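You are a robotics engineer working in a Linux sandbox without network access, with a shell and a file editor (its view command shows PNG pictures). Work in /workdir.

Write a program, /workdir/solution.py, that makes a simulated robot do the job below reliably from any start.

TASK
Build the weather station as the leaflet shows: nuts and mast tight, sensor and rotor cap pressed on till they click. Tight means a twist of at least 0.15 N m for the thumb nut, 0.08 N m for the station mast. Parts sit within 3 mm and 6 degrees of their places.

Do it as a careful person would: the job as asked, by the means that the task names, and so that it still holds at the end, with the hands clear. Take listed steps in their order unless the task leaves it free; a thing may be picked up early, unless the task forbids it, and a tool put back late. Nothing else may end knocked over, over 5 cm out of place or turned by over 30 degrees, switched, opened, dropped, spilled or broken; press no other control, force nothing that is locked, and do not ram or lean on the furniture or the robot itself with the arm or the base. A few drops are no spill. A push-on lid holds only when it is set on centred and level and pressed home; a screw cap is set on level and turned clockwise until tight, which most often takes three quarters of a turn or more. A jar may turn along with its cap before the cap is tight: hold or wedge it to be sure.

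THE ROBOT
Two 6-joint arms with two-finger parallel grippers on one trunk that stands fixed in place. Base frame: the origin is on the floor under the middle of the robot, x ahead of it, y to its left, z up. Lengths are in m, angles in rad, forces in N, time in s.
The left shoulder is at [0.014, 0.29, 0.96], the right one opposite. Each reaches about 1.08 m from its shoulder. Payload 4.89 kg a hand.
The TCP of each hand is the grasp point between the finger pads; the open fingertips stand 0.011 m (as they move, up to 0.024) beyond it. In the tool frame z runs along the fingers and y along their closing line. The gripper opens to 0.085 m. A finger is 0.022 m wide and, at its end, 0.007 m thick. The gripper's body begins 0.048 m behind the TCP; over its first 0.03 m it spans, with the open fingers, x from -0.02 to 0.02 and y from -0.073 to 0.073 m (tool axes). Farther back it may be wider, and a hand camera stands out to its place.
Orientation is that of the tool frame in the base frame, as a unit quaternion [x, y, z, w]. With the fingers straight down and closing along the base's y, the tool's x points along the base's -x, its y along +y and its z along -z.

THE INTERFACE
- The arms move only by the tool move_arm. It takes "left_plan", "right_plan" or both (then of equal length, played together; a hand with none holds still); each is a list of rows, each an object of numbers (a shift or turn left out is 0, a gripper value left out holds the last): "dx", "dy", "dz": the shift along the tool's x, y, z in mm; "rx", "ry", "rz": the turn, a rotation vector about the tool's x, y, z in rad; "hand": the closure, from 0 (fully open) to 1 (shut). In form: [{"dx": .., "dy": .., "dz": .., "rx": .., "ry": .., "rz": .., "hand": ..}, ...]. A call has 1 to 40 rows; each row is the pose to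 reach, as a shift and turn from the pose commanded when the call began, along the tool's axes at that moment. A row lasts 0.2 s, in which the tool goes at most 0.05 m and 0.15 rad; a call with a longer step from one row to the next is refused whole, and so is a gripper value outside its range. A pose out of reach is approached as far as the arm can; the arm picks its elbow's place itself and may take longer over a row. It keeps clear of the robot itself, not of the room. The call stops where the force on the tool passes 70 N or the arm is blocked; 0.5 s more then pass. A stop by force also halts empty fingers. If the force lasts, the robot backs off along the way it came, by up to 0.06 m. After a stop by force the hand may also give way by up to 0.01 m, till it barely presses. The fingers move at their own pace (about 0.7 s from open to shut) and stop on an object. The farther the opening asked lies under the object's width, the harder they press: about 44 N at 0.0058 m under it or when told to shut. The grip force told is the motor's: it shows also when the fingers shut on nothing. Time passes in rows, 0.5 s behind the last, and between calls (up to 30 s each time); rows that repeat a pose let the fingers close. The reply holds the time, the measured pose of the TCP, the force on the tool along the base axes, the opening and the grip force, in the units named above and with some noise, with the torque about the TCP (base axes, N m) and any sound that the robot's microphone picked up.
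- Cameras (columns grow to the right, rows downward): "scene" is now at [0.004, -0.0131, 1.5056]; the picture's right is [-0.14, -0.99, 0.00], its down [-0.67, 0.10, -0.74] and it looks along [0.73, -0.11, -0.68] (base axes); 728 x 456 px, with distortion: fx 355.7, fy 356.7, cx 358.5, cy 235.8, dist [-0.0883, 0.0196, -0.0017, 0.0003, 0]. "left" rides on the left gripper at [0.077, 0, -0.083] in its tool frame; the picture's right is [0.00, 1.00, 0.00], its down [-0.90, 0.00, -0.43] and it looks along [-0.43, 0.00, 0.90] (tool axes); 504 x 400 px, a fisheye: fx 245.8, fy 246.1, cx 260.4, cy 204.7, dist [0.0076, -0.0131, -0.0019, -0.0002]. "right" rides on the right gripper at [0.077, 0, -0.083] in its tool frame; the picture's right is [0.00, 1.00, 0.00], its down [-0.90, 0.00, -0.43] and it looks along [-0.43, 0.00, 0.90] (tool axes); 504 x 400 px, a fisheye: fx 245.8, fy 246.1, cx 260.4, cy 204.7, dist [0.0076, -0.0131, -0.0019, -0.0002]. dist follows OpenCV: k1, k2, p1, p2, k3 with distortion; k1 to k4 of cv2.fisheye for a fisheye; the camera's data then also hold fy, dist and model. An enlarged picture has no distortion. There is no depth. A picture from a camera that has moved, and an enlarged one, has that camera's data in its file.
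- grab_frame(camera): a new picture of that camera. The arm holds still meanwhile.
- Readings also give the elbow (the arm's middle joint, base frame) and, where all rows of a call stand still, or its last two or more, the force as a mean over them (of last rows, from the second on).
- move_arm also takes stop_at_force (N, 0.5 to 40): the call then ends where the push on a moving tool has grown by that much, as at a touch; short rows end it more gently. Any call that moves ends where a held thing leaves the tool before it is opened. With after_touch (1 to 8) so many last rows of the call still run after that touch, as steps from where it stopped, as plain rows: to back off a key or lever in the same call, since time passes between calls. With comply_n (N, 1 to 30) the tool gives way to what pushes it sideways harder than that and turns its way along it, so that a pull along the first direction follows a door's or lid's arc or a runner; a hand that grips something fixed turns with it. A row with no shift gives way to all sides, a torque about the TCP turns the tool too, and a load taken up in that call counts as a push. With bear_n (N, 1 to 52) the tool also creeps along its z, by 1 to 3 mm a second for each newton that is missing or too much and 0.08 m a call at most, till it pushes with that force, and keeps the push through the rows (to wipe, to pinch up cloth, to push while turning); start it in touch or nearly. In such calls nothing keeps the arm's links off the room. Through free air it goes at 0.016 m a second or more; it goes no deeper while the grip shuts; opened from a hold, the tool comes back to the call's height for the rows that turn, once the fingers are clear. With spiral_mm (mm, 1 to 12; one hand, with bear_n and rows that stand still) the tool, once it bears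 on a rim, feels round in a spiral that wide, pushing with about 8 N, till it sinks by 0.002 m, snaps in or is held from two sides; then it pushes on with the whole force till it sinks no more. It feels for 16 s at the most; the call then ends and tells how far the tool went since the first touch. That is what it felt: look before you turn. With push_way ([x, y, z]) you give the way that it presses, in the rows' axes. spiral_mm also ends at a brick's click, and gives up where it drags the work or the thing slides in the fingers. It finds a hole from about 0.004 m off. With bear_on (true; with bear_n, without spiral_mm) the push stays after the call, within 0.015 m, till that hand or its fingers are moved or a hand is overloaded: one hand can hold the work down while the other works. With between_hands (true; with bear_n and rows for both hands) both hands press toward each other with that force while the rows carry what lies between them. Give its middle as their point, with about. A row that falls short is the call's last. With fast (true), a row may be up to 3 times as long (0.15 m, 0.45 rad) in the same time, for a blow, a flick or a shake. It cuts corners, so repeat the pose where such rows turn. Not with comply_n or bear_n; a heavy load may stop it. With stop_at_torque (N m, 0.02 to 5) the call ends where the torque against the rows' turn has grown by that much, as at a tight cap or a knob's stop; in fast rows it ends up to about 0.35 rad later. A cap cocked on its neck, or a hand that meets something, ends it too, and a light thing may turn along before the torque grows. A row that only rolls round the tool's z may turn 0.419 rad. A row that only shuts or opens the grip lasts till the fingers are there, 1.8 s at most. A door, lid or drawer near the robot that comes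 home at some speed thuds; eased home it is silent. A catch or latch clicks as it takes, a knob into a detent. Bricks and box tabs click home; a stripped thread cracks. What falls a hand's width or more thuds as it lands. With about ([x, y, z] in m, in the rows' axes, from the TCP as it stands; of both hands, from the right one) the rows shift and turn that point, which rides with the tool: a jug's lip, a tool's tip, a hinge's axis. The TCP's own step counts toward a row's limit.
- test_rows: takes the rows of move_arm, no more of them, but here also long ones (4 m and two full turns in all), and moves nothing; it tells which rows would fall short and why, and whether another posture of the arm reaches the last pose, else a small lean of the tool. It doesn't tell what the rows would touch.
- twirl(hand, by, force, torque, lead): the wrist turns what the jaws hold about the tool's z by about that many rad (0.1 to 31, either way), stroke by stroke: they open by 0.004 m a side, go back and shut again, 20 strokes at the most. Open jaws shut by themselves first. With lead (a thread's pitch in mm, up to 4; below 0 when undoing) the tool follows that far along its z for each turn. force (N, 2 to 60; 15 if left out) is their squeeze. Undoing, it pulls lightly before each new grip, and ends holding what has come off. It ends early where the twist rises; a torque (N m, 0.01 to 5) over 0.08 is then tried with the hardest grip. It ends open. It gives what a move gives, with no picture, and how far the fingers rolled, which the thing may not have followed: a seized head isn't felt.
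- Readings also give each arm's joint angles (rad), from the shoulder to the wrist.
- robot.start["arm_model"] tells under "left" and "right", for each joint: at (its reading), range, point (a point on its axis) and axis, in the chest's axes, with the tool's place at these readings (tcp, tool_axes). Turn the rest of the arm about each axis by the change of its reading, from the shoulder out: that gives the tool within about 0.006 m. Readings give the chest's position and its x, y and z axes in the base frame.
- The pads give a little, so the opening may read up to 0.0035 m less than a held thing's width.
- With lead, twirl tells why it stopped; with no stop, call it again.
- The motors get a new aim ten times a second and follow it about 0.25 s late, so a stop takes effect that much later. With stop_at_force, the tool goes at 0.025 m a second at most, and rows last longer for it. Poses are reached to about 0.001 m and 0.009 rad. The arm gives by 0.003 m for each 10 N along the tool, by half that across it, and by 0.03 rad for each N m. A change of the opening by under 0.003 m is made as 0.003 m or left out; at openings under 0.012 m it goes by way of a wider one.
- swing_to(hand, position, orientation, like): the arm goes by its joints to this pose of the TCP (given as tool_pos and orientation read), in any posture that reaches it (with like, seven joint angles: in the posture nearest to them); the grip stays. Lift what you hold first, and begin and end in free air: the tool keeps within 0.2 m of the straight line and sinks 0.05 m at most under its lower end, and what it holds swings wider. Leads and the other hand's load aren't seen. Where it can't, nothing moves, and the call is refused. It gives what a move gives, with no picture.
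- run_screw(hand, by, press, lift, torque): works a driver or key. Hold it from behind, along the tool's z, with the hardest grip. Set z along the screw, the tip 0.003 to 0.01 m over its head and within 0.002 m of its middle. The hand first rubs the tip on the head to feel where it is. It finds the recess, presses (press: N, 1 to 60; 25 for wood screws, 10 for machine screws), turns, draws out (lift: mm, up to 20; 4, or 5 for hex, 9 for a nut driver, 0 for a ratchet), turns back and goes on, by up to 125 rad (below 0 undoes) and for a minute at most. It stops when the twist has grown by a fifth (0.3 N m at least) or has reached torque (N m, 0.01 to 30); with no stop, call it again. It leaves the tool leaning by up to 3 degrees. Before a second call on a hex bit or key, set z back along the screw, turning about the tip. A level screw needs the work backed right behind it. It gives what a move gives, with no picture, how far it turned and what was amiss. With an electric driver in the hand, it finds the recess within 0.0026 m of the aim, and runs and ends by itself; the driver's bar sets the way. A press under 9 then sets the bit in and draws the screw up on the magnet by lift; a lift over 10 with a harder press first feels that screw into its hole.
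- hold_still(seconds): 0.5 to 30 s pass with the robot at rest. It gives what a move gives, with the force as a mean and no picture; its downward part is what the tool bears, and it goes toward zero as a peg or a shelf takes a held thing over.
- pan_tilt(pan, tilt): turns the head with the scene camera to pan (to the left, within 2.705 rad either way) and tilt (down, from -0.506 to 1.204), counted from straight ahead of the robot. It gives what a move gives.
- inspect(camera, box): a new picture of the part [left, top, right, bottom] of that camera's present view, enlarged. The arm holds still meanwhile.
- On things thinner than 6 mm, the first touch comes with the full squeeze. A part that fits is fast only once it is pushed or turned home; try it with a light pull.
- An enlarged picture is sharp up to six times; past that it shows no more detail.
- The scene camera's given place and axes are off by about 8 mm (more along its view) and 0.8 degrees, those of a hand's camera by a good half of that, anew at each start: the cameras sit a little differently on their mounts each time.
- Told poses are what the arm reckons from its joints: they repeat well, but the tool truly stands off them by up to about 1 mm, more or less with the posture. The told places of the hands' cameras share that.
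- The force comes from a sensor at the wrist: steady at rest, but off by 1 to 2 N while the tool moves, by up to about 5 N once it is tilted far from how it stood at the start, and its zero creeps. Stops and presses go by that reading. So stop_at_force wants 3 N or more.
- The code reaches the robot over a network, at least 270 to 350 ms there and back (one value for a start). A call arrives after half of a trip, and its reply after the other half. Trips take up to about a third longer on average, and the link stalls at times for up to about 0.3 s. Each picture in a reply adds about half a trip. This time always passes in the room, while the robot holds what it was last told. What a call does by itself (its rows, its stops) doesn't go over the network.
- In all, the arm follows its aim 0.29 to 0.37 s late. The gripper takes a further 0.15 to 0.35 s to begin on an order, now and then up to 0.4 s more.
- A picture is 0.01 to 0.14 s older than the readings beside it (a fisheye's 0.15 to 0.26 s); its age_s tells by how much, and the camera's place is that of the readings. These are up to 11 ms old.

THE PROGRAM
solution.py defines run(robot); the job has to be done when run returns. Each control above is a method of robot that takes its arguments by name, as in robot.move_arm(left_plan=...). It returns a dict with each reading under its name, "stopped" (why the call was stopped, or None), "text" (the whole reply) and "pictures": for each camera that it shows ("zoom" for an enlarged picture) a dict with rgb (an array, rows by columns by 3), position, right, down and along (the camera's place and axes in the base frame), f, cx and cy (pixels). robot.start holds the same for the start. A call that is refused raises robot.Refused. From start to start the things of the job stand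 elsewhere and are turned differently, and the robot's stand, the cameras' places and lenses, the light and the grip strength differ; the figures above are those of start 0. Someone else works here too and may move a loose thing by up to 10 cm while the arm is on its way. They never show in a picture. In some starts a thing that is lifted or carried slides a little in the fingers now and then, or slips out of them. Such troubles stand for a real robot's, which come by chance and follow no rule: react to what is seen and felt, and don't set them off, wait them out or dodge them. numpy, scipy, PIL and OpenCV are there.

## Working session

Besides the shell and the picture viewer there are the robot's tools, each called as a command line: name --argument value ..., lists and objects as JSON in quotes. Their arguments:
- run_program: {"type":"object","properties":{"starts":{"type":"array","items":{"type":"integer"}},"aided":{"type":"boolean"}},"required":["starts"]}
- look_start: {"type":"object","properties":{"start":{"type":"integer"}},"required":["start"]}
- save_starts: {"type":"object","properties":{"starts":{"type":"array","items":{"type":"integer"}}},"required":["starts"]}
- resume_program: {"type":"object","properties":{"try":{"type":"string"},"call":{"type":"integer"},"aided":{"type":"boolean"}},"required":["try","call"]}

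Start 0 reads:
t: 0.0
left_tool_pos: [0.5506, 0.1056, 1.0548]
left_orientation: [0.0, 1.0, -0.001, 0.001]
left_ft_force: [0.0, 0.0, 0.0]
left_wrist_torque: [0.0, 0.0, 0.0]
left_width: 0.0851
left_finger_force: 0.2
left_joint angles: [0.337, 0.197, 0.0, 1.58, 1.777, 1.571, 0.339]
left_elbow: [0.1361, 0.386, 1.3771]
right_tool_pos: [0.5372, -0.4073, 1.0494]
right_orientation: [0.0, 1.0, -0.001, 0.0]
right_ft_force: [0.0, 0.0, 0.0]
right_wrist_torque: [0.0, 0.0, 0.0]
right_width: 0.0851
right_finger_force: 0.1
right_joint angles: [-0.258, -0.054, 0.0, 1.864, 1.812, 1.573, -0.258]
right_elbow: [0.0399, -0.407, 1.3841]
chest position: [-0.0001, -0.0, 0.9601]
chest axes: [[1.0, 0.0, 0.0], [0.0, 1.0, 0.0], [0.0, 0.0, 1.0]]
head pan, tilt: [-0.143, 0.742]
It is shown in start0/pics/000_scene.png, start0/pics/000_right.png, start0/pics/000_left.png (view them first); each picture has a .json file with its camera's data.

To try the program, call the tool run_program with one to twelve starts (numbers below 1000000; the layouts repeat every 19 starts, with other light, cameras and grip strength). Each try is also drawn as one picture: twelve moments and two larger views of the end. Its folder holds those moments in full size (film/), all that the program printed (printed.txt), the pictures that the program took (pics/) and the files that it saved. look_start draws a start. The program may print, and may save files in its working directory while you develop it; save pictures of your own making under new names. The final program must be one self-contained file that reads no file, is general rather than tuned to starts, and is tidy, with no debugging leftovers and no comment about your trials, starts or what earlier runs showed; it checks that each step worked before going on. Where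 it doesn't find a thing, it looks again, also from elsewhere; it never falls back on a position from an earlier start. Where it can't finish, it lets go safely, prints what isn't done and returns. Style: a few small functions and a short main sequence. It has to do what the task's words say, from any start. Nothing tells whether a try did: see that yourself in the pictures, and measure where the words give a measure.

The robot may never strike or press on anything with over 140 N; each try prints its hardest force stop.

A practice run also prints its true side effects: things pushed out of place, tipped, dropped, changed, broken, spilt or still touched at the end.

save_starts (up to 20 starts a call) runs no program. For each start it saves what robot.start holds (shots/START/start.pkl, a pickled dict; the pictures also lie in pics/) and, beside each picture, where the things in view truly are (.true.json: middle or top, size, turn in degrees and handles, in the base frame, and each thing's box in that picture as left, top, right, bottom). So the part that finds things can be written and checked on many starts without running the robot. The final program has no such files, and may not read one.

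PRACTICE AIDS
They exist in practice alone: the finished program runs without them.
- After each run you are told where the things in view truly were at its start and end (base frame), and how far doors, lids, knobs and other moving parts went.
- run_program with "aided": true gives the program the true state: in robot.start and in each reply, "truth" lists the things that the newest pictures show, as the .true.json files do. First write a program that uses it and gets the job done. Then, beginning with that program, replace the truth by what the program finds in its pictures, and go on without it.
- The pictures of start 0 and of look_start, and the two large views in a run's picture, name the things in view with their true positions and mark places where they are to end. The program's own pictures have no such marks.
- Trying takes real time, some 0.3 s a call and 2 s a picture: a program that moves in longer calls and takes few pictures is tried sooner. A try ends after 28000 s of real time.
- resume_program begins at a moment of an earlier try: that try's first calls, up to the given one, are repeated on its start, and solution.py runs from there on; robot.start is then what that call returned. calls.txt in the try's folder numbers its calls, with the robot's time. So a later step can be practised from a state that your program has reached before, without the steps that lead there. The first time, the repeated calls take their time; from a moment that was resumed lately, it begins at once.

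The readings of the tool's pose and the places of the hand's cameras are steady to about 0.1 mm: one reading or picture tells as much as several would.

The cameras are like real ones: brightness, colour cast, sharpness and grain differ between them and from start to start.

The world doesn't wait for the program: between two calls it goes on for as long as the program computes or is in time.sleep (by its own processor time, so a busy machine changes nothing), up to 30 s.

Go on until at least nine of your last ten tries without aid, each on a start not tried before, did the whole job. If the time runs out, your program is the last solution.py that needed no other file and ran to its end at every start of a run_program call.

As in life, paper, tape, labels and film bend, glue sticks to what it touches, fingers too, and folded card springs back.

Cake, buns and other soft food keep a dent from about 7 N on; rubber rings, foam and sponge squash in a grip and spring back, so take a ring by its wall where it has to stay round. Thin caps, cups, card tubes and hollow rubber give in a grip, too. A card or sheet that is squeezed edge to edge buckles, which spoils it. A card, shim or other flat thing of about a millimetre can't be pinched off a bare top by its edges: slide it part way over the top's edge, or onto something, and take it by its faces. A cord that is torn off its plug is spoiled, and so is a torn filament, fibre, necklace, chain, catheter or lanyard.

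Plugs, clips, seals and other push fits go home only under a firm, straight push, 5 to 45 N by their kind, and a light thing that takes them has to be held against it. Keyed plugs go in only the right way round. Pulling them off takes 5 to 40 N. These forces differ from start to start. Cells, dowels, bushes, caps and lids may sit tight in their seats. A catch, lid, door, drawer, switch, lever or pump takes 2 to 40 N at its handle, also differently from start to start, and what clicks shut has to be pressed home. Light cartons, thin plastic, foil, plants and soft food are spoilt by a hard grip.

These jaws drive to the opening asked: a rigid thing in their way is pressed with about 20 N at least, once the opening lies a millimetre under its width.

```bash
cd /workdir; ls -laR . | head -50; cat start0/pics/*.json; nproc; free -g; python3 -c "import cv2, scipy, numpy; print(cv2.__version__, scipy.__version__, numpy.__version__)"; pip list 2>/dev/null
```

```text
.:
total 16
drwxr-xr-x  4 agent agent 4096 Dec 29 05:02 .
drwxr-xr-x 22 root  root  4096 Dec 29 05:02 ..
drwxr-xr-x  2 agent agent 4096 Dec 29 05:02 pics
drwxr-xr-x  3 agent agent 4096 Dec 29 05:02 start0

./pics:
total 8
drwxr-xr-x 2 agent agent 4096 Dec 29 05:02 .
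drwxr-xr-x 4 agent agent 4096 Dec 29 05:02 ..

./start0:
total 12
drwxr-xr-x 3 agent agent 4096 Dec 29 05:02 .
drwxr-xr-x 4 agent agent 4096 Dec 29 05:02 ..
drwxr-xr-x 2 agent agent 4096 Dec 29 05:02 pics

./start0/pics:
total 1064
drwxr-xr-x 2 agent agent   4096 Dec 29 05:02 .
drwxr-xr-x 3 agent agent   4096 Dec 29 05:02 ..
-rw-r--r-- 1 agent agent    275 Jan  1  1970 000_left.json
-rw-r--r-- 1 agent agent 301396 Jan  1  1970 000_left.png
-rw-r--r-- 1 agent agent    275 Jan  1  1970 000_right.json
-rw-r--r-- 1 agent agent 297221 Jan  1  1970 000_right.png
-rw-r--r-- 1 agent agent    277 Jan  1  1970 000_scene.json
-rw-r--r-- 1 agent agent 463411 Jan  1  1970 000_scene.png
{"position": [0.4742, 0.1056, 1.1383], "right": [0.0017, 1.0, -0.0012], "down": [0.9031, -0.0011, 0.4295], "along": [0.4295, -0.0017, -0.9031], "f": 245.8, "cx": 260.4, "cy": 204.7, "fy": 246.1, "dist": [0.0076, -0.0131, -0.0019, -0.0002], "model": "fisheye", "age_s": 0.203}{"position": [0.4608, -0.4076, 1.1317], "right": [0.0016, 1.0, -0.0011], "down": [0.9036, -0.001, 0.4285], "along": [0.4285, -0.0017, -0.9036], "f": 245.8, "cx": 260.4, "cy": 204.7, "fy": 246.1, "dist": [0.0076, -0.0131, -0.0019, -0.0002], "model": "fisheye", "age_s": 0.173}{"position": [0.004, -0.0131, 1.5056], "right": [-0.143, -0.9897, 0.0], "down": [-0.6684, 0.0966, -0.7375], "along": [0.7299, -0.1055, -0.6754], "f": 355.7, "cx": 358.5, "cy": 235.8, "fy": 356.7, "dist": [-0.0883, 0.0196, -0.0017, 0.0003, 0], "model": "radial", "age_s": 0.018}2
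               total        used        free      shared  buff/cache   available
Mem:               3           0           3           0           0           3
Swap:              0           0           0
4.12.0 1.16.1 2.3.5
```

View /workdir/start0/pics/000_scene.png

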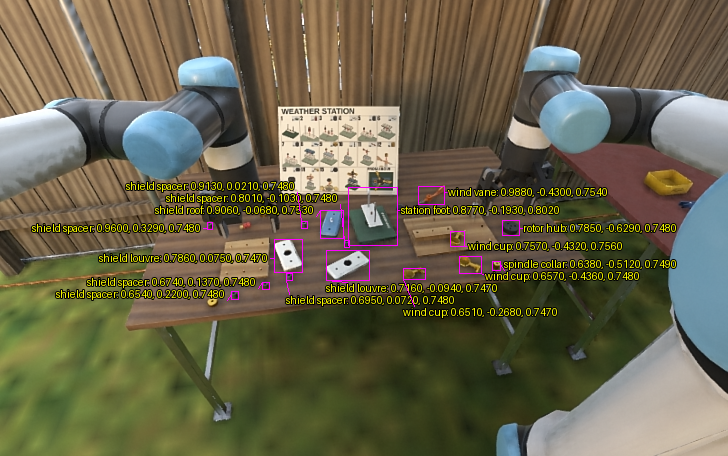

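View /workdir/start0/pics/000_right.png

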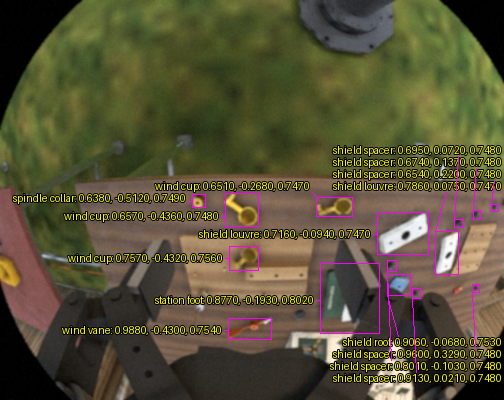

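View /workdir/start0/pics/000_left.png

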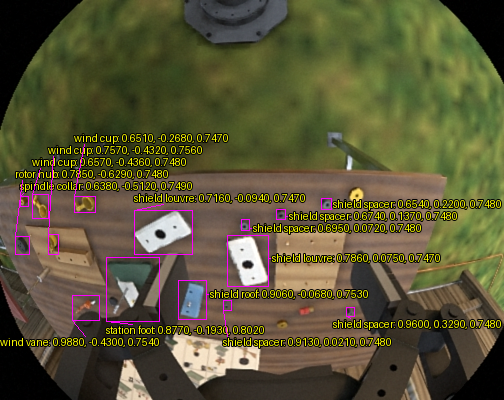

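save_starts --starts '[0,1,2,3,4,5,6,7,8,9,10,11,12,13,14,15,16,17,18]'

```text
shots/0: start.pkl, pics/000_scene.true.json, pics/000_right.true.json, pics/000_left.true.json
shots/1: start.pkl, pics/000_scene.true.json, pics/000_right.true.json, pics/000_left.true.json
shots/2: start.pkl, pics/000_scene.true.json, pics/000_right.true.json, pics/000_left.true.json
shots/3: start.pkl, pics/000_scene.true.json, pics/000_right.true.json, pics/000_left.true.json
shots/4: start.pkl, pics/000_scene.true.json, pics/000_right.true.json, pics/000_left.true.json
shots/5: start.pkl, pics/000_scene.true.json, pics/000_right.true.json, pics/000_left.true.json
shots/6: start.pkl, pics/000_scene.true.json, pics/000_right.true.json, pics/000_left.true.json
shots/7: start.pkl, pics/000_scene.true.json, pics/000_right.true.json, pics/000_left.true.json
shots/8: start.pkl, pics/000_scene.true.json, pics/000_right.true.json, pics/000_left.true.json
shots/9: start.pkl, pics/000_scene.true.json, pics/000_right.true.json, pics/000_left.true.json
shots/10: start.pkl, pics/000_scene.true.json, pics/000_right.true.json, pics/000_left.true.json
shots/11: start.pkl, pics/000_scene.true.json, pics/000_right.true.json, pics/000_left.true.json
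shots/12: start.pkl, pics/000_scene.true.json, pics/000_right.true.json, pics/000_left.true.json
shots/13: start.pkl, pics/000_scene.true.json, pics/000_right.true.json, pics/000_left.true.json
shots/14: start.pkl, pics/000_scene.true.json, pics/000_right.true.json, pics/000_left.true.json
shots/15: start.pkl, pics/000_scene.true.json, pics/000_right.true.json, pics/000_left.true.json
shots/16: start.pkl, pics/000_scene.true.json, pics/000_right.true.json, pics/000_left.true.json
shots/17: start.pkl, pics/000_scene.true.json, pics/000_right.true.json, pics/000_left.true.json
shots/18: start.pkl, pics/000_scene.true.json, pics/000_right.true.json, pics/000_left.true.json
```

```bash
cd /workdir; cat > solution.py <<'E'
import numpy as np, pickle
from PIL import Image
def run(robot):
    print(robot.start.keys())
    print(robot.start['text'])
    print(robot.start['arm_model'])
    print(robot.start.get('truth'))
    for i,b in enumerate([[270,100,405,200],[275,105,340,150],[335,105,400,150],[275,135,340,180],[335,135,400,180],[275,160,340,200],[335,160,400,200],[300,175,420,255],[180,200,310,310],[400,175,540,290]]):
        r=robot.inspect(camera='scene',box=b)
        p=r['pictures']['zoom']
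        print({k:v for k,v in p.items() if k!='rgb'},p['rgb'].shape, r['t'] if 't' in r else None)
    print(r.keys()); print(r['text'])
E
```

```text
(no output)
```

run_program --starts '[0]' --aided true

```text
start 0: the program ran to its end; ended at 5 s after 10 calls; force stops 0; side effects: none; picture: runs/002_start0/film.png
truly, at the start (base frame, m): station foot middle [0.877, -0.193, 0.802], turned 4.0 degrees; shield louvre middle [0.716, -0.094, 0.747], turned -63.0 degrees; shield louvre middle [0.786, 0.075, 0.747], turned -165.0 degrees; shield roof middle [0.906, -0.068, 0.753], turned 163.0 degrees; shield spacer middle [0.654, 0.22, 0.748], turned -5.0 degrees; shield spacer middle [0.674, 0.137, 0.748], turned -108.0 degrees; shield spacer middle [0.695, 0.072, 0.748], turned 75.0 degrees; shield spacer middle [0.96, 0.329, 0.748], turned -37.0 degrees; shield spacer middle [0.801, -0.103, 0.748], turned 88.0 degrees; shield spacer middle [0.913, 0.021, 0.748], turned -134.0 degrees; wind vane middle [0.988, -0.43, 0.754], turned 120.0 degrees; spindle collar middle [0.638, -0.512, 0.749], turned 122.0 degrees; rotor hub middle [0.785, -0.629, 0.748], turned 140.0 degrees; wind cup middle [0.657, -0.436, 0.748], turned 53.0 degrees; wind cup middle [0.757, -0.432, 0.756], turned 144.0 degrees; wind cup middle [0.651, -0.268, 0.747], turned 112.0 degrees
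truly, at the end (base frame, m): station foot middle [0.877, -0.193, 0.802], turned 4.0 degrees; shield louvre middle [0.716, -0.094, 0.747], turned -63.0 degrees; shield louvre middle [0.786, 0.075, 0.747], turned -165.0 degrees; shield roof middle [0.906, -0.068, 0.753], turned 163.0 degrees; shield spacer middle [0.654, 0.22, 0.748], turned -5.0 degrees; shield spacer middle [0.674, 0.137, 0.748], turned -108.0 degrees; shield spacer middle [0.695, 0.072, 0.748], turned 75.0 degrees; shield spacer middle [0.96, 0.329, 0.748], turned -37.0 degrees; shield spacer middle [0.801, -0.103, 0.748], turned 88.0 degrees; shield spacer middle [0.913, 0.021, 0.748], turned -134.0 degrees; wind vane middle [0.988, -0.43, 0.754], turned 120.0 degrees; spindle collar middle [0.638, -0.512, 0.749], turned 122.0 degrees; rotor hub middle [0.785, -0.629, 0.748], turned 140.0 degrees; wind cup middle [0.657, -0.436, 0.748], turned 53.0 degrees; wind cup middle [0.757, -0.432, 0.756], turned 144.0 degrees; wind cup middle [0.651, -0.268, 0.747], turned 112.0 degrees
 'age_s': 0.037} (453, 728, 3) None
{'position': array([ 0.004 , -0.0131,  1.5056]), 'right': array([-0.143 , -0.9897,  0.    ]), 'down': array([-0.6684,  0.0966, -0.7375]), 'along': array([ 0.7299, -0.1055, -0.6754]), 'f': 3475.5, 'cx': 868.9, 'cy': 1292.6, 'age_s': 0.023} (453, 728, 3) None
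{'position': array([ 0.004 , -0.0131,  1.5056]), 'right': array([-0.143 , -0.9897,  0.    ]), 'down': array([-0.6684,  0.0966, -0.7375]), 'along': array([ 0.7299, -0.1055, -0.6754]), 'f': 3509.9, 'cx': 274.1, 'cy': 1300.9, 'age_s': 0.031} (453, 728, 3) None
{'position': array([ 0.004 , -0.0131,  1.5056]), 'right': array([-0.143 , -0.9897,  0.    ]), 'down': array([-0.6684,  0.0966, -0.7375]), 'along': array([ 0.7299, -0.1055, -0.6754]), 'f': 3516.8, 'cx': 873.1, 'cy': 1003.9, 'age_s': 0.027} (453, 728, 3) None
{'position': array([ 0.004 , -0.0131,  1.5056]), 'right': array([-0.143 , -0.9897,  0.    ]), 'down': array([-0.6684,  0.0966, -0.7375]), 'along': array([ 0.7299, -0.1055, -0.6754]), 'f': 3544.9, 'cx': 273.7, 'cy': 1008.2, 'age_s': 0.026} (453, 728, 3) None
{'position': array([ 0.004 , -0.0131,  1.5056]), 'right': array([-0.143 , -0.9897,  0.    ]), 'down': array([-0.6684,  0.0966, -0.7375]), 'along': array([ 0.7299, -0.1055, -0.6754]), 'f': 3941.7, 'cx': 932.6, 'cy': 846.7, 'age_s': 0.031} (453, 728, 3) None
{'position': array([ 0.004 , -0.0131,  1.5056]), 'right': array([-0.143 , -0.9897,  0.    ]), 'down': array([-0.6684,  0.0966, -0.7375]), 'along': array([ 0.7299, -0.1055, -0.6754]), 'f': 3969.3, 'cx': 262.8, 'cy': 849.0, 'age_s': 0.016} (453, 728, 3) None
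{'position': array([ 0.004 , -0.0131,  1.5056]), 'right': array([-0.143 , -0.9897,  0.    ]), 'down': array([-0.6684,  0.0966, -0.7375]), 'along': array([ 0.7299, -0.1055, -0.6754]), 'f': 2014.2, 'cx': 355.4, 'cy': 344.6, 'age_s': 0.025} (453, 728, 3) None
{'position': array([ 0.004 , -0.0131,  1.5056]), 'right': array([-0.143 , -0.9897,  0.    ]), 'down': array([-0.6684,  0.0966, -0.7375]), 'along': array([ 0.7299, -0.1055, -0.6754]), 'f': 1431.7, 'cx': 830.9, 'cy': 146.4, 'age_s': 0.021} (453, 728, 3) None
{'position': array([ 0.004 , -0.0131,  1.5056]), 'right': array([-0.143 , -0.9897,  0.    ]), 'down': array([-0.6684,  0.0966, -0.7375]), 'along': array([ 0.7299, -0.1055, -0.6754]), 'f': 1371.9, 'cx': -75.1, 'cy': 238.9, 'age_s': 0.016} (453, 728, 3) None
dict_keys(['stopped', 'text', '3.86 times; it has an f, cx and cy of its own', 'truth', 'pictures'])
3.86 times; it has an f, cx and cy of its own
```

```bash
cd /workdir; ls -R runs/002_start0 shots/0; head -c 9000 runs/002_start0/printed.txt; cat runs/002_start0/calls.txt; cat shots/0/pics/000_scene.true.json
```

```text
runs/002_start0:
calls.txt
film
film.png
pics
printed.txt
solution.py

runs/002_start0/film:
00_0s.png
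01_0s.png
02_0s.png
03_0s.png
04_0s.png
05_0s.png
06_5s.png
07_5s.png
08_5s.png
09_5s.png
10_5s.png
11_5s.png

runs/002_start0/pics:
000_left.json
000_left.png
000_right.json
000_right.png
000_scene.json
000_scene.png
001_zoom.json
001_zoom.png
002_zoom.json
002_zoom.png
003_zoom.json
003_zoom.png
004_zoom.json
004_zoom.png
005_zoom.json
005_zoom.png
006_zoom.json
006_zoom.png
007_zoom.json
007_zoom.png
008_zoom.json
008_zoom.png
009_zoom.json
009_zoom.png
010_zoom.json
010_zoom.png

shots/0:
pics
start.pkl

shots/0/pics:
000_left.json
000_left.png
000_left.true.json
000_right.json
000_right.png
000_right.true.json
000_scene.json
000_scene.png
000_scene.true.json
dict_keys(['stopped', 'text', 't', 'left_tool_pos', 'left_orientation', 'left_ft_force', 'left_wrist_torque', 'left_width', 'left_finger_force', 'left_joint angles', 'left_elbow', 'right_tool_pos', 'right_orientation', 'right_ft_force', 'right_wrist_torque', 'right_width', 'right_finger_force', 'right_joint angles', 'right_elbow', 'chest position', 'chest axes', 'head pan, tilt', 'truth', 'pictures', 'arm_model'])
t: 0.0
left_tool_pos: [0.5506, 0.1056, 1.0548]
left_orientation: [0.0, 1.0, -0.001, 0.001]
left_ft_force: [0.0, 0.0, 0.0]
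left_wrist_torque: [0.0, 0.0, 0.0]
left_width: 0.0851
left_finger_force: 0.2
left_joint angles: [0.337, 0.197, 0.0, 1.58, 1.777, 1.571, 0.339]
left_elbow: [0.1361, 0.386, 1.3771]
right_tool_pos: [0.5372, -0.4073, 1.0494]
right_orientation: [0.0, 1.0, -0.001, 0.0]
right_ft_force: [0.0, 0.0, 0.0]
right_wrist_torque: [0.0, 0.0, 0.0]
right_width: 0.0851
right_finger_force: 0.1
right_joint angles: [-0.258, -0.054, 0.0, 1.864, 1.812, 1.573, -0.258]
right_elbow: [0.0399, -0.407, 1.3841]
chest position: [-0.0001, -0.0, 0.9601]
chest axes: [[1.0, 0.0, 0.0], [0.0, 1.0, 0.0], [0.0, 0.0, 1.0]]
head pan, tilt: [-0.143, 0.742]
{'left': {'at': [0.33755, 0.19687, 0.0, 1.57935, 1.77744, 1.5701, 0.33772], 'range': [[-2.96706, 2.96706], [-1.65806, 1.95477], [0.0, 0.0], [0.03491, 2.86234], [-1.15192, 4.76475], [-2.96706, 2.96706], [-3.05433, 3.05433]], 'point': [[0.06, 0.42, 0.0], [0.0143, 0.2898, 0.0], [0.0143, 0.2898, 0.0], [0.1362, 0.3859, 0.4168], [0.4983, 0.2588, 0.3368], [0.4562, 0.139, 0.3368], [0.5507, 0.1057, 0.2369]], 'axis': [[0.0, 0.0, -1.0], [0.3311, 0.9436, 0.0], [0.0, 0.0, 0.0], [0.3311, 0.9436, 0.0], [-0.3311, -0.9436, 0.0], [0.9436, -0.3311, 0.0012], [-0.0009, 0.0011, 1.0]], 'slides': [False, False, False, False, False, False, False], 'tcp': [0.5508, 0.1056, 0.0949], 'tool_axes': [[-1.0, -0.0003, -0.0009], [-0.0003, 1.0, -0.0011], [0.0009, -0.0011, -1.0]]}, 'right': {'at': [-0.25761, -0.05341, 0.0, 1.86401, 1.81113, 1.57202, -0.25831], 'range': [[-2.96706, 2.96706], [-1.65806, 1.95477], [0.0, 0.0], [0.03491, 2.86234], [-1.15192, 4.76475], [-2.96706, 2.96706], [-3.05433, 3.05433]], 'point': [[0.06, -0.42, 0.0], [0.0952, -0.2866, 0.0], [0.0952, -0.2866, 0.0], [0.0399, -0.4075, 0.4244], [0.4081, -0.5045, 0.3313], [0.4404, -0.3816, 0.3313], [0.5372, -0.4073, 0.2313]], 'axis': [[0.0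, 0.0, 1.0], [0.2547, 0.967, 0.0], [0.0, 0.0, 0.0], [0.2547, 0.967, 0.0], [-0.2547, -0.967, 0.0], [-0.967, 0.2547, -0.0005], [0.0002, -0.0013, -1.0]], 'slides': [False, False, False, False, False, False, False], 'tcp': [0.5372, -0.4074, 0.0893], 'tool_axes': [[-1.0, -0.0007, -0.0002], [-0.0007, 1.0, -0.0013], [0.0002, -0.0013, -1.0]]}}
[{'name': 'station foot', 'centre': [0.877, -0.193, 0.802], 'size': [0.16, 0.12, 0.125], 'yaw': 4.0, 'tilt': 0, 'foot_top_z': [0.74, 0.865]}, {'name': 'shield louvre', 'centre': [0.716, -0.094, 0.747], 'size': [0.12, 0.054, 0.014], 'yaw': -63.0, 'tilt': 0, 'foot_top_z': [0.74, 0.754]}, {'name': 'shield louvre', 'centre': [0.786, 0.075, 0.747], 'size': [0.12, 0.054, 0.014], 'yaw': -165.0, 'tilt': 0, 'foot_top_z': [0.74, 0.754]}, {'name': 'shield roof', 'centre': [0.906, -0.068, 0.753], 'size': [0.12, 0.054, 0.026], 'yaw': 163.0, 'tilt': 0, 'foot_top_z': [0.74, 0.766]}, {'name': 'shield spacer', 'centre': [0.654, 0.22, 0.748], 'size': [0.015, 0.015, 0.016], 'yaw': -5.0, 'tilt': 0, 'foot_top_z': [0.74, 0.756]}, {'name': 'shield spacer', 'centre': [0.674, 0.137, 0.748], 'size': [0.015, 0.015, 0.016], 'yaw': -108.0, 'tilt': 0, 'foot_top_z': [0.74, 0.756]}, {'name': 'shield spacer', 'centre': [0.695, 0.072, 0.748], 'size': [0.015, 0.015, 0.016], 'yaw': 75.0, 'tilt': 0, 'foot_top_z': [0.74, 0.756]}, {'name': 'shield spacer', 'centre': [0.96, 0.329, 0.748], 'size': [0.015, 0.015, 0.016], 'yaw': -37.0, 'tilt': 0, 'foot_top_z': [0.74, 0.756]}, {'name': 'shield spacer', 'centre': [0.801, -0.103, 0.748], 'size': [0.015, 0.015, 0.016], 'yaw': 88.0, 'tilt': 0, 'foot_top_z': [0.74, 0.756]}, {'name': 'shield spacer', 'centre': [0.913, 0.021, 0.748], 'size': [0.015, 0.015, 0.016], 'yaw': -134.0, 'tilt': 0, 'foot_top_z': [0.74, 0.756]}, {'name': 'wind vane',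 'centre': [0.988, -0.43, 0.754], 'size': [0.128, 0.019, 0.028], 'yaw': 120.0, 'tilt': 0, 'foot_top_z': [0.74, 0.768]}, {'name': 'spindle collar', 'centre': [0.638, -0.512, 0.749], 'size': [0.018, 0.017, 0.018], 'yaw': 122.0, 'tilt': 0, 'foot_top_z': [0.74, 0.758]}, {'name': 'rotor hub', 'centre': [0.785, -0.629, 0.748], 'size': [0.05, 0.05, 0.016], 'yaw': 140.0, 'tilt': 0, 'foot_top_z': [0.74, 0.756]}, {'name': 'wind cup', 'centre': [0.657, -0.436, 0.748], 'size': [0.063, 0.02, 0.033], 'yaw': 53.0, 'tilt': 76, 'foot_top_z': [0.729, 0.766]}, {'name': 'wind cup', 'centre': [0.757, -0.432, 0.756], 'size': [0.063, 0.02, 0.033], 'yaw': 144.0, 'tilt': 76, 'foot_top_z': [0.737, 0.774]}, {'name': 'wind cup', 'centre': [0.651, -0.268, 0.747], 'size': [0.063, 0.02, 0.033], 'yaw': 112.0, 'tilt': 90, 'foot_top_z': [0.732, 0.763]}]
{'position': array([ 0.004 , -0.0131,  1.5056]), 'right': array([-0.143 , -0.9897,  0.    ]), 'down': array([-0.6684,  0.0966, -0.7375]), 'along': array([ 0.7299, -0.1055, -0.6754]), 'f': 1584.0, 'cx': 459.5, 'cy': 612.6, 'age_s': 0.037} (453, 728, 3) None
{'position': array([ 0.004 , -0.0131,  1.5056]), 'right': array([-0.143 , -0.9897,  0.    ]), 'down': array([-0.6684,  0.0966, -0.7375]), 'along': array([ 0.7299, -0.1055, -0.6754]), 'f': 3475.5, 'cx': 868.9, 'cy': 1292.6, 'age_s': 0.023} (453, 728, 3) None
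{'position': array([ 0.004 , -0.0131,  1.5056]), 'right': array([-0.143 , -0.9897,  0.    ]), 'down': array([-0.6684,  0.0966, -0.7375]), 'along': array([ 0.7299, -0.1055, -0.6754]), 'f': 3509.9, 'cx': 274.1, 'cy': 1300.9, 'age_s': 0.031} (453, 728, 3) None
{'position': array([ 0.004 , -0.0131,  1.5056]), 'right': array([-0.143 , -0.9897,  0.    ]), 'down': array([-0.6684,  0.0966, -0.7375]), 'along': array([ 0.7299, -0.1055, -0.6754]), 'f': 3516.8, 'cx': 873.1, 'cy': 1003.9, 'age_s': 0.027} (453, 728, 3) None
{'position': array([ 0.004 , -0.0131,  1.5056]), 'right': array([-0.143 , -0.9897,  0.    ]), 'down': array([-0.6684,  0.0966, -0.7375]), 'along': array([ 0.7299, -0.1055, -0.6754]), 'f': 3544.9, 'cx': 273.7, 'cy': 1008.2, 'age_s': 0.026} (453, 728, 3) None
{'position': array([ 0.004 , -0.0131,  1.5056]), 'right': array([-0.143 , -0.9897,  0.    ]), 'down': array([-0.6684,  0.0966, -0.7375]), 'along': array([ 0.7299, -0.1055, -0.6754]), 'f': 3941.7, 'cx': 932.6, 'cy': 846.7, 'age_s': 0.031} (453, 728, 3) None
{'position': array([ 0.004 , -0.0131,  1.5056]), 'right': array([-0.143 , -0.9897,  0.    ]), 'down': array([-0.6684,  0.0966, -0.7375]), 'along': array([ 0.7299, -0.1055, -0.6754]), 'f': 3969.3, 'cx': 262.8, 'cy': 849.0, 'age_s': 0.016} (453, 728, 3) None
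{'position': array([ 0.004 , -0.0131,  1.5056]), 'right': array([-0.143 , -0.9897,  0.    ]), 'down': array([-0.6684,  0.0966, -0.7375]), 'along': array([ 0.7299, -0.1055, -0.6754]), 'f': 2014.2, 'cx': 355.4, 'cy': 344.6, 'age_s': 0.025} (453, 728, 3) None
{'position': array([ 0.004 , -0.0131,  1.5056]), 'right': array([-0.143 , -0.9897,  0.    ]), 'down': array([-0.6684,  0.0966, -0.7375]), 'along': array([ 0.7299, -0.1055, -0.6754]), 'f': 1431.7, 'cx': 830.9, 'cy': 146.4, 'age_s': 0.021} (453, 728, 3) None
{'position': array([ 0.004 , -0.0131,  1.5056]), 'right': array([-0.143 , -0.9897,  0.    ]), 'down': array([-0.6684,  0.0966, -0.7375]), 'along': array([ 0.7299, -0.1055, -0.6754]), 'f': 1371.9, 'cx': -75.1, 'cy': 238.9, 'age_s': 0.016} (453, 728, 3) None
dict_keys(['stopped', 'text', '3.86 times; it has an f, cx and cy of its own', 'truth', 'pictures'])
3.86 times; it has an f, cx and cy of its own
1 0.2 s inspect
2 0.7 s inspect
3 1.2 s inspect
4 1.8 s inspect
5 2.3 s inspect
6 2.8 s inspect
7 3.3 s inspect
8 3.9 s inspect
9 4.4 s inspect
10 4.9 s inspect
{"time_s": 0.0, "things": [{"name": "station foot", "centre": [0.877, -0.193, 0.802], "size": [0.16, 0.12, 0.125], "yaw": 4.0, "tilt": 0, "foot_top_z": [0.74, 0.865], "box": [348, 187, 397, 245]}, {"name": "shield louvre", "centre": [0.716, -0.094, 0.747], "size": [0.12, 0.054, 0.014], "yaw": -63.0, "tilt": 0, "foot_top_z": [0.74, 0.754], "box": [326, 250, 369, 280]}, {"name": "shield louvre", "centre": [0.786, 0.075, 0.747], "size": [0.12, 0.054, 0.014], "yaw": -165.0, "tilt": 0, "foot_top_z": [0.74, 0.754], "box": [274, 239, 302, 272]}, {"name": "shield roof", "centre": [0.906, -0.068, 0.753], "size": [0.12, 0.054, 0.026], "yaw": 163.0, "tilt": 0, "foot_top_z": [0.74, 0.766], "box": [320, 210, 343, 238]}, {"name":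 "shield spacer", "centre": [0.654, 0.22, 0.748], "size": [0.015, 0.015, 0.016], "yaw": -5.0, "tilt": 0, "foot_top_z": [0.74, 0.756], "box": [231, 291, 238, 299]}, {"name": "shield spacer", "centre": [0.674, 0.137, 0.748], "size": [0.015, 0.015, 0.016], "yaw": -108.0, "tilt": 0, "foot_top_z": [0.74, 0.756], "box": [262, 282, 269, 289]}, {"name": "shield spacer", "centre": [0.695, 0.072, 0.748], "size": [0.015, 0.015, 0.016], "yaw": 75.0, "tilt": 0, "foot_top_z": [0.74, 0.756], "box": [286, 273, 292, 280]}, {"name": "shield spacer", "centre": [0.96, 0.329, 0.748], "size": [0.015, 0.015, 0.016], "yaw": -37.0, "tilt": 0, "foot_top_z": [0.74, 0.756], "box": [207, 222, 212, 229]}, {"name": "shield spacer", "centre": [0.801, -0.103, 0.748], "size": [0.015, 0.015, 0.016], "yaw": 88.0, "tilt": 0, "foot_top_z": [0.74, 0.756], "box": [344, 240, 349, 247]}, {"name": "shield spacer", "centre": [0.913, 0.021, 0.748], "size": [0.015, 0.015, 0.016], "yaw": -134.0, "tilt": 0, "foot_top_z": [0.74, 0.756], "box": [301, 221, 307, 228]}, {"name": "wind vane", "centre": [0.988, -0.43, 0.754], "size": [0.128, 0.019, 0.028], "yaw": 120.0, "tilt": 0, "foot_top_z": [0.74, 0.768], "box": [418, 186, 444, 204]}, {"name": "spindle collar", "centre": [0.638, -0.512, 0.749], "size": [0.018, 0.017, 0.018], "yaw": 122.0, "tilt": 0, "foot_top_z": [0.74, 0.758], "box": [492, 261, 500, 270]}, {"name": "rotor hub", "centre": [0.785, -0.629, 0.748], "size": [0.05, 0.05, 0.016], "yaw": 140.0, "tilt": 0, "foot_top_z": [0.74, 0.756], "box": [502, 220, 519, 235]}, {"name": "wind cup", "centre": [0.657, -0.436, 0.748], "size": [0.063, 0.02, 0.033], "yaw": 53.0, "tilt": 76, "foot_top_z": [0.729, 0.766], "box": [459, 256, 481, 273]}, {"name": "wind cup", "centre": [0.757, -0.432, 0.756], "size": [0.063, 0.02, 0.033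], "yaw": 144.0, "tilt": 76, "foot_top_z": [0.737, 0.774], "box": [450, 231, 464, 246]}, {"name": "wind cup", "centre": [0.651, -0.268, 0.747], "size": [0.063, 0.02, 0.033], "yaw": 112.0, "tilt": 90, "foot_top_z": [0.732, 0.763], "box": [403, 268, 425, 279]}]}
```

View /workdir/runs/002_start0/film.png

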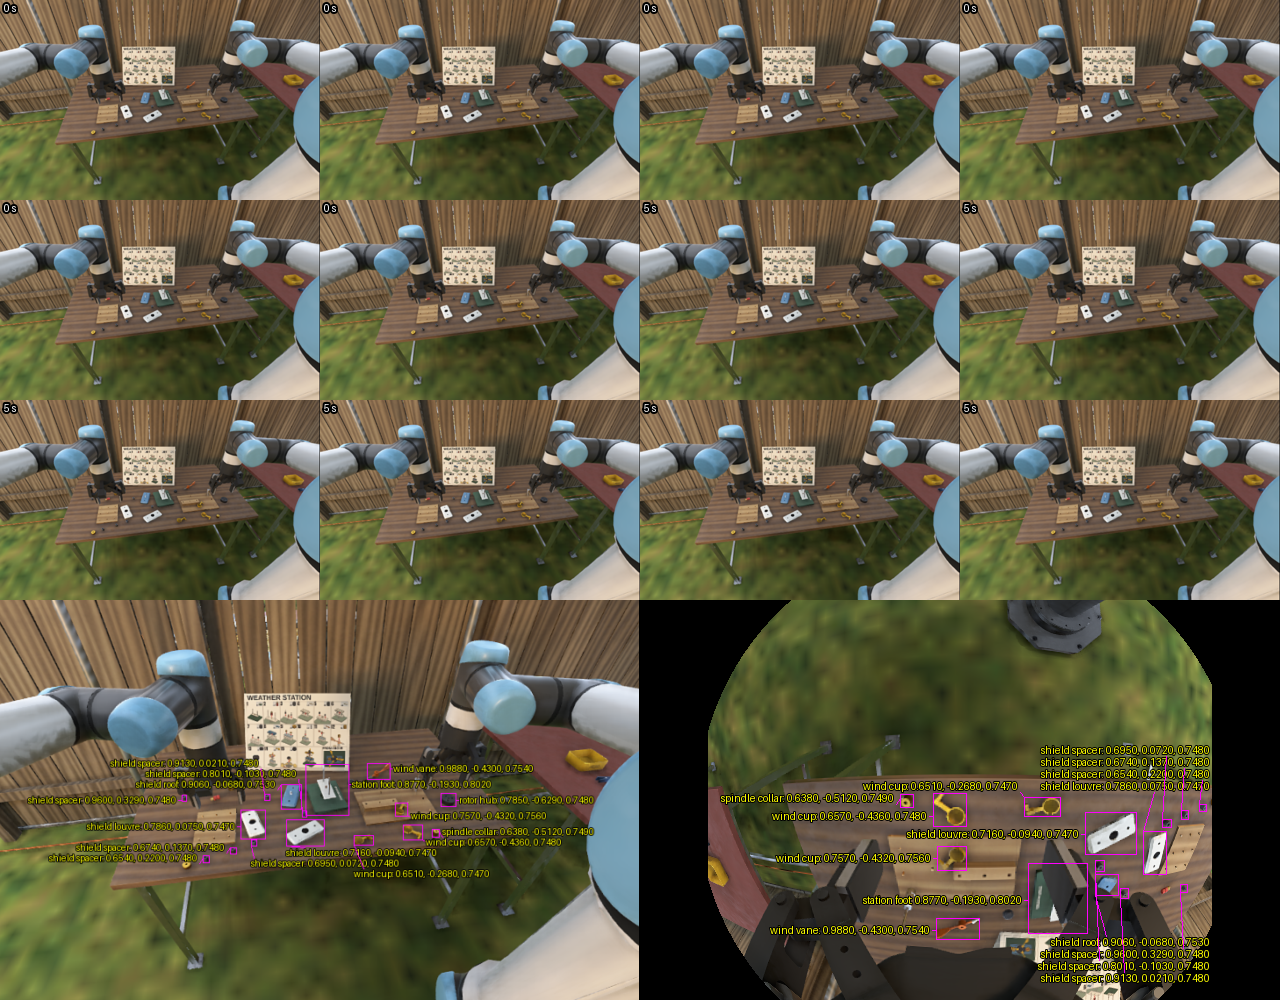

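View /workdir/runs/002_start0/pics/001_zoom.png

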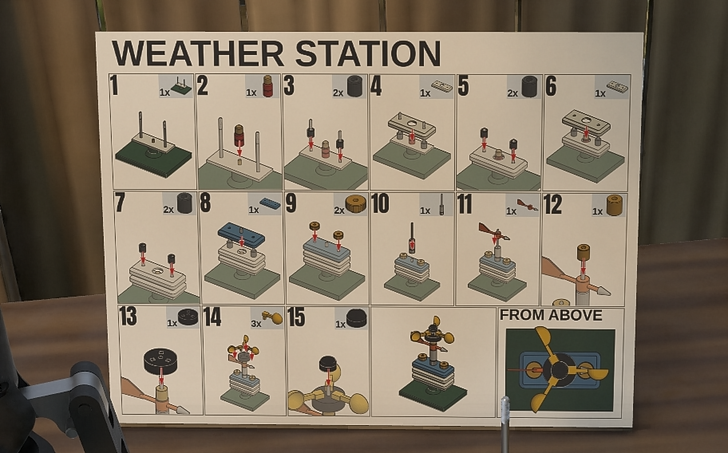

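```bash
cd /workdir; mkdir -p tmp; cat > mont.py <<'E'
import sys
from PIL import Image
out=sys.argv[1]; cols=int(sys.argv[2]); sc=float(sys.argv[3]); fs=sys.argv[4:]
ims=[Image.open(f).convert('RGB') for f in fs]
ims=[i.resize((int(i.width*sc),int(i.height*sc)),Image.LANCZOS) for i in ims]
w=max(i.width for i in ims);h=max(i.height for i in ims)
rows=(len(ims)+cols-1)//cols
M=Image.new('RGB',(w*cols,h*rows))
for k,i in enumerate(ims): M.paste(i,((k%cols)*w,(k//cols)*h))
M.save(out)
E
python3 mont.py tmp/a.png 2 1 runs/002_start0/pics/00[2-7]_zoom.png; python3 mont.py tmp/b.png 2 1 runs/002_start0/pics/00[89]_zoom.png runs/002_start0/pics/010_zoom.png
```

```text
(no output)
```

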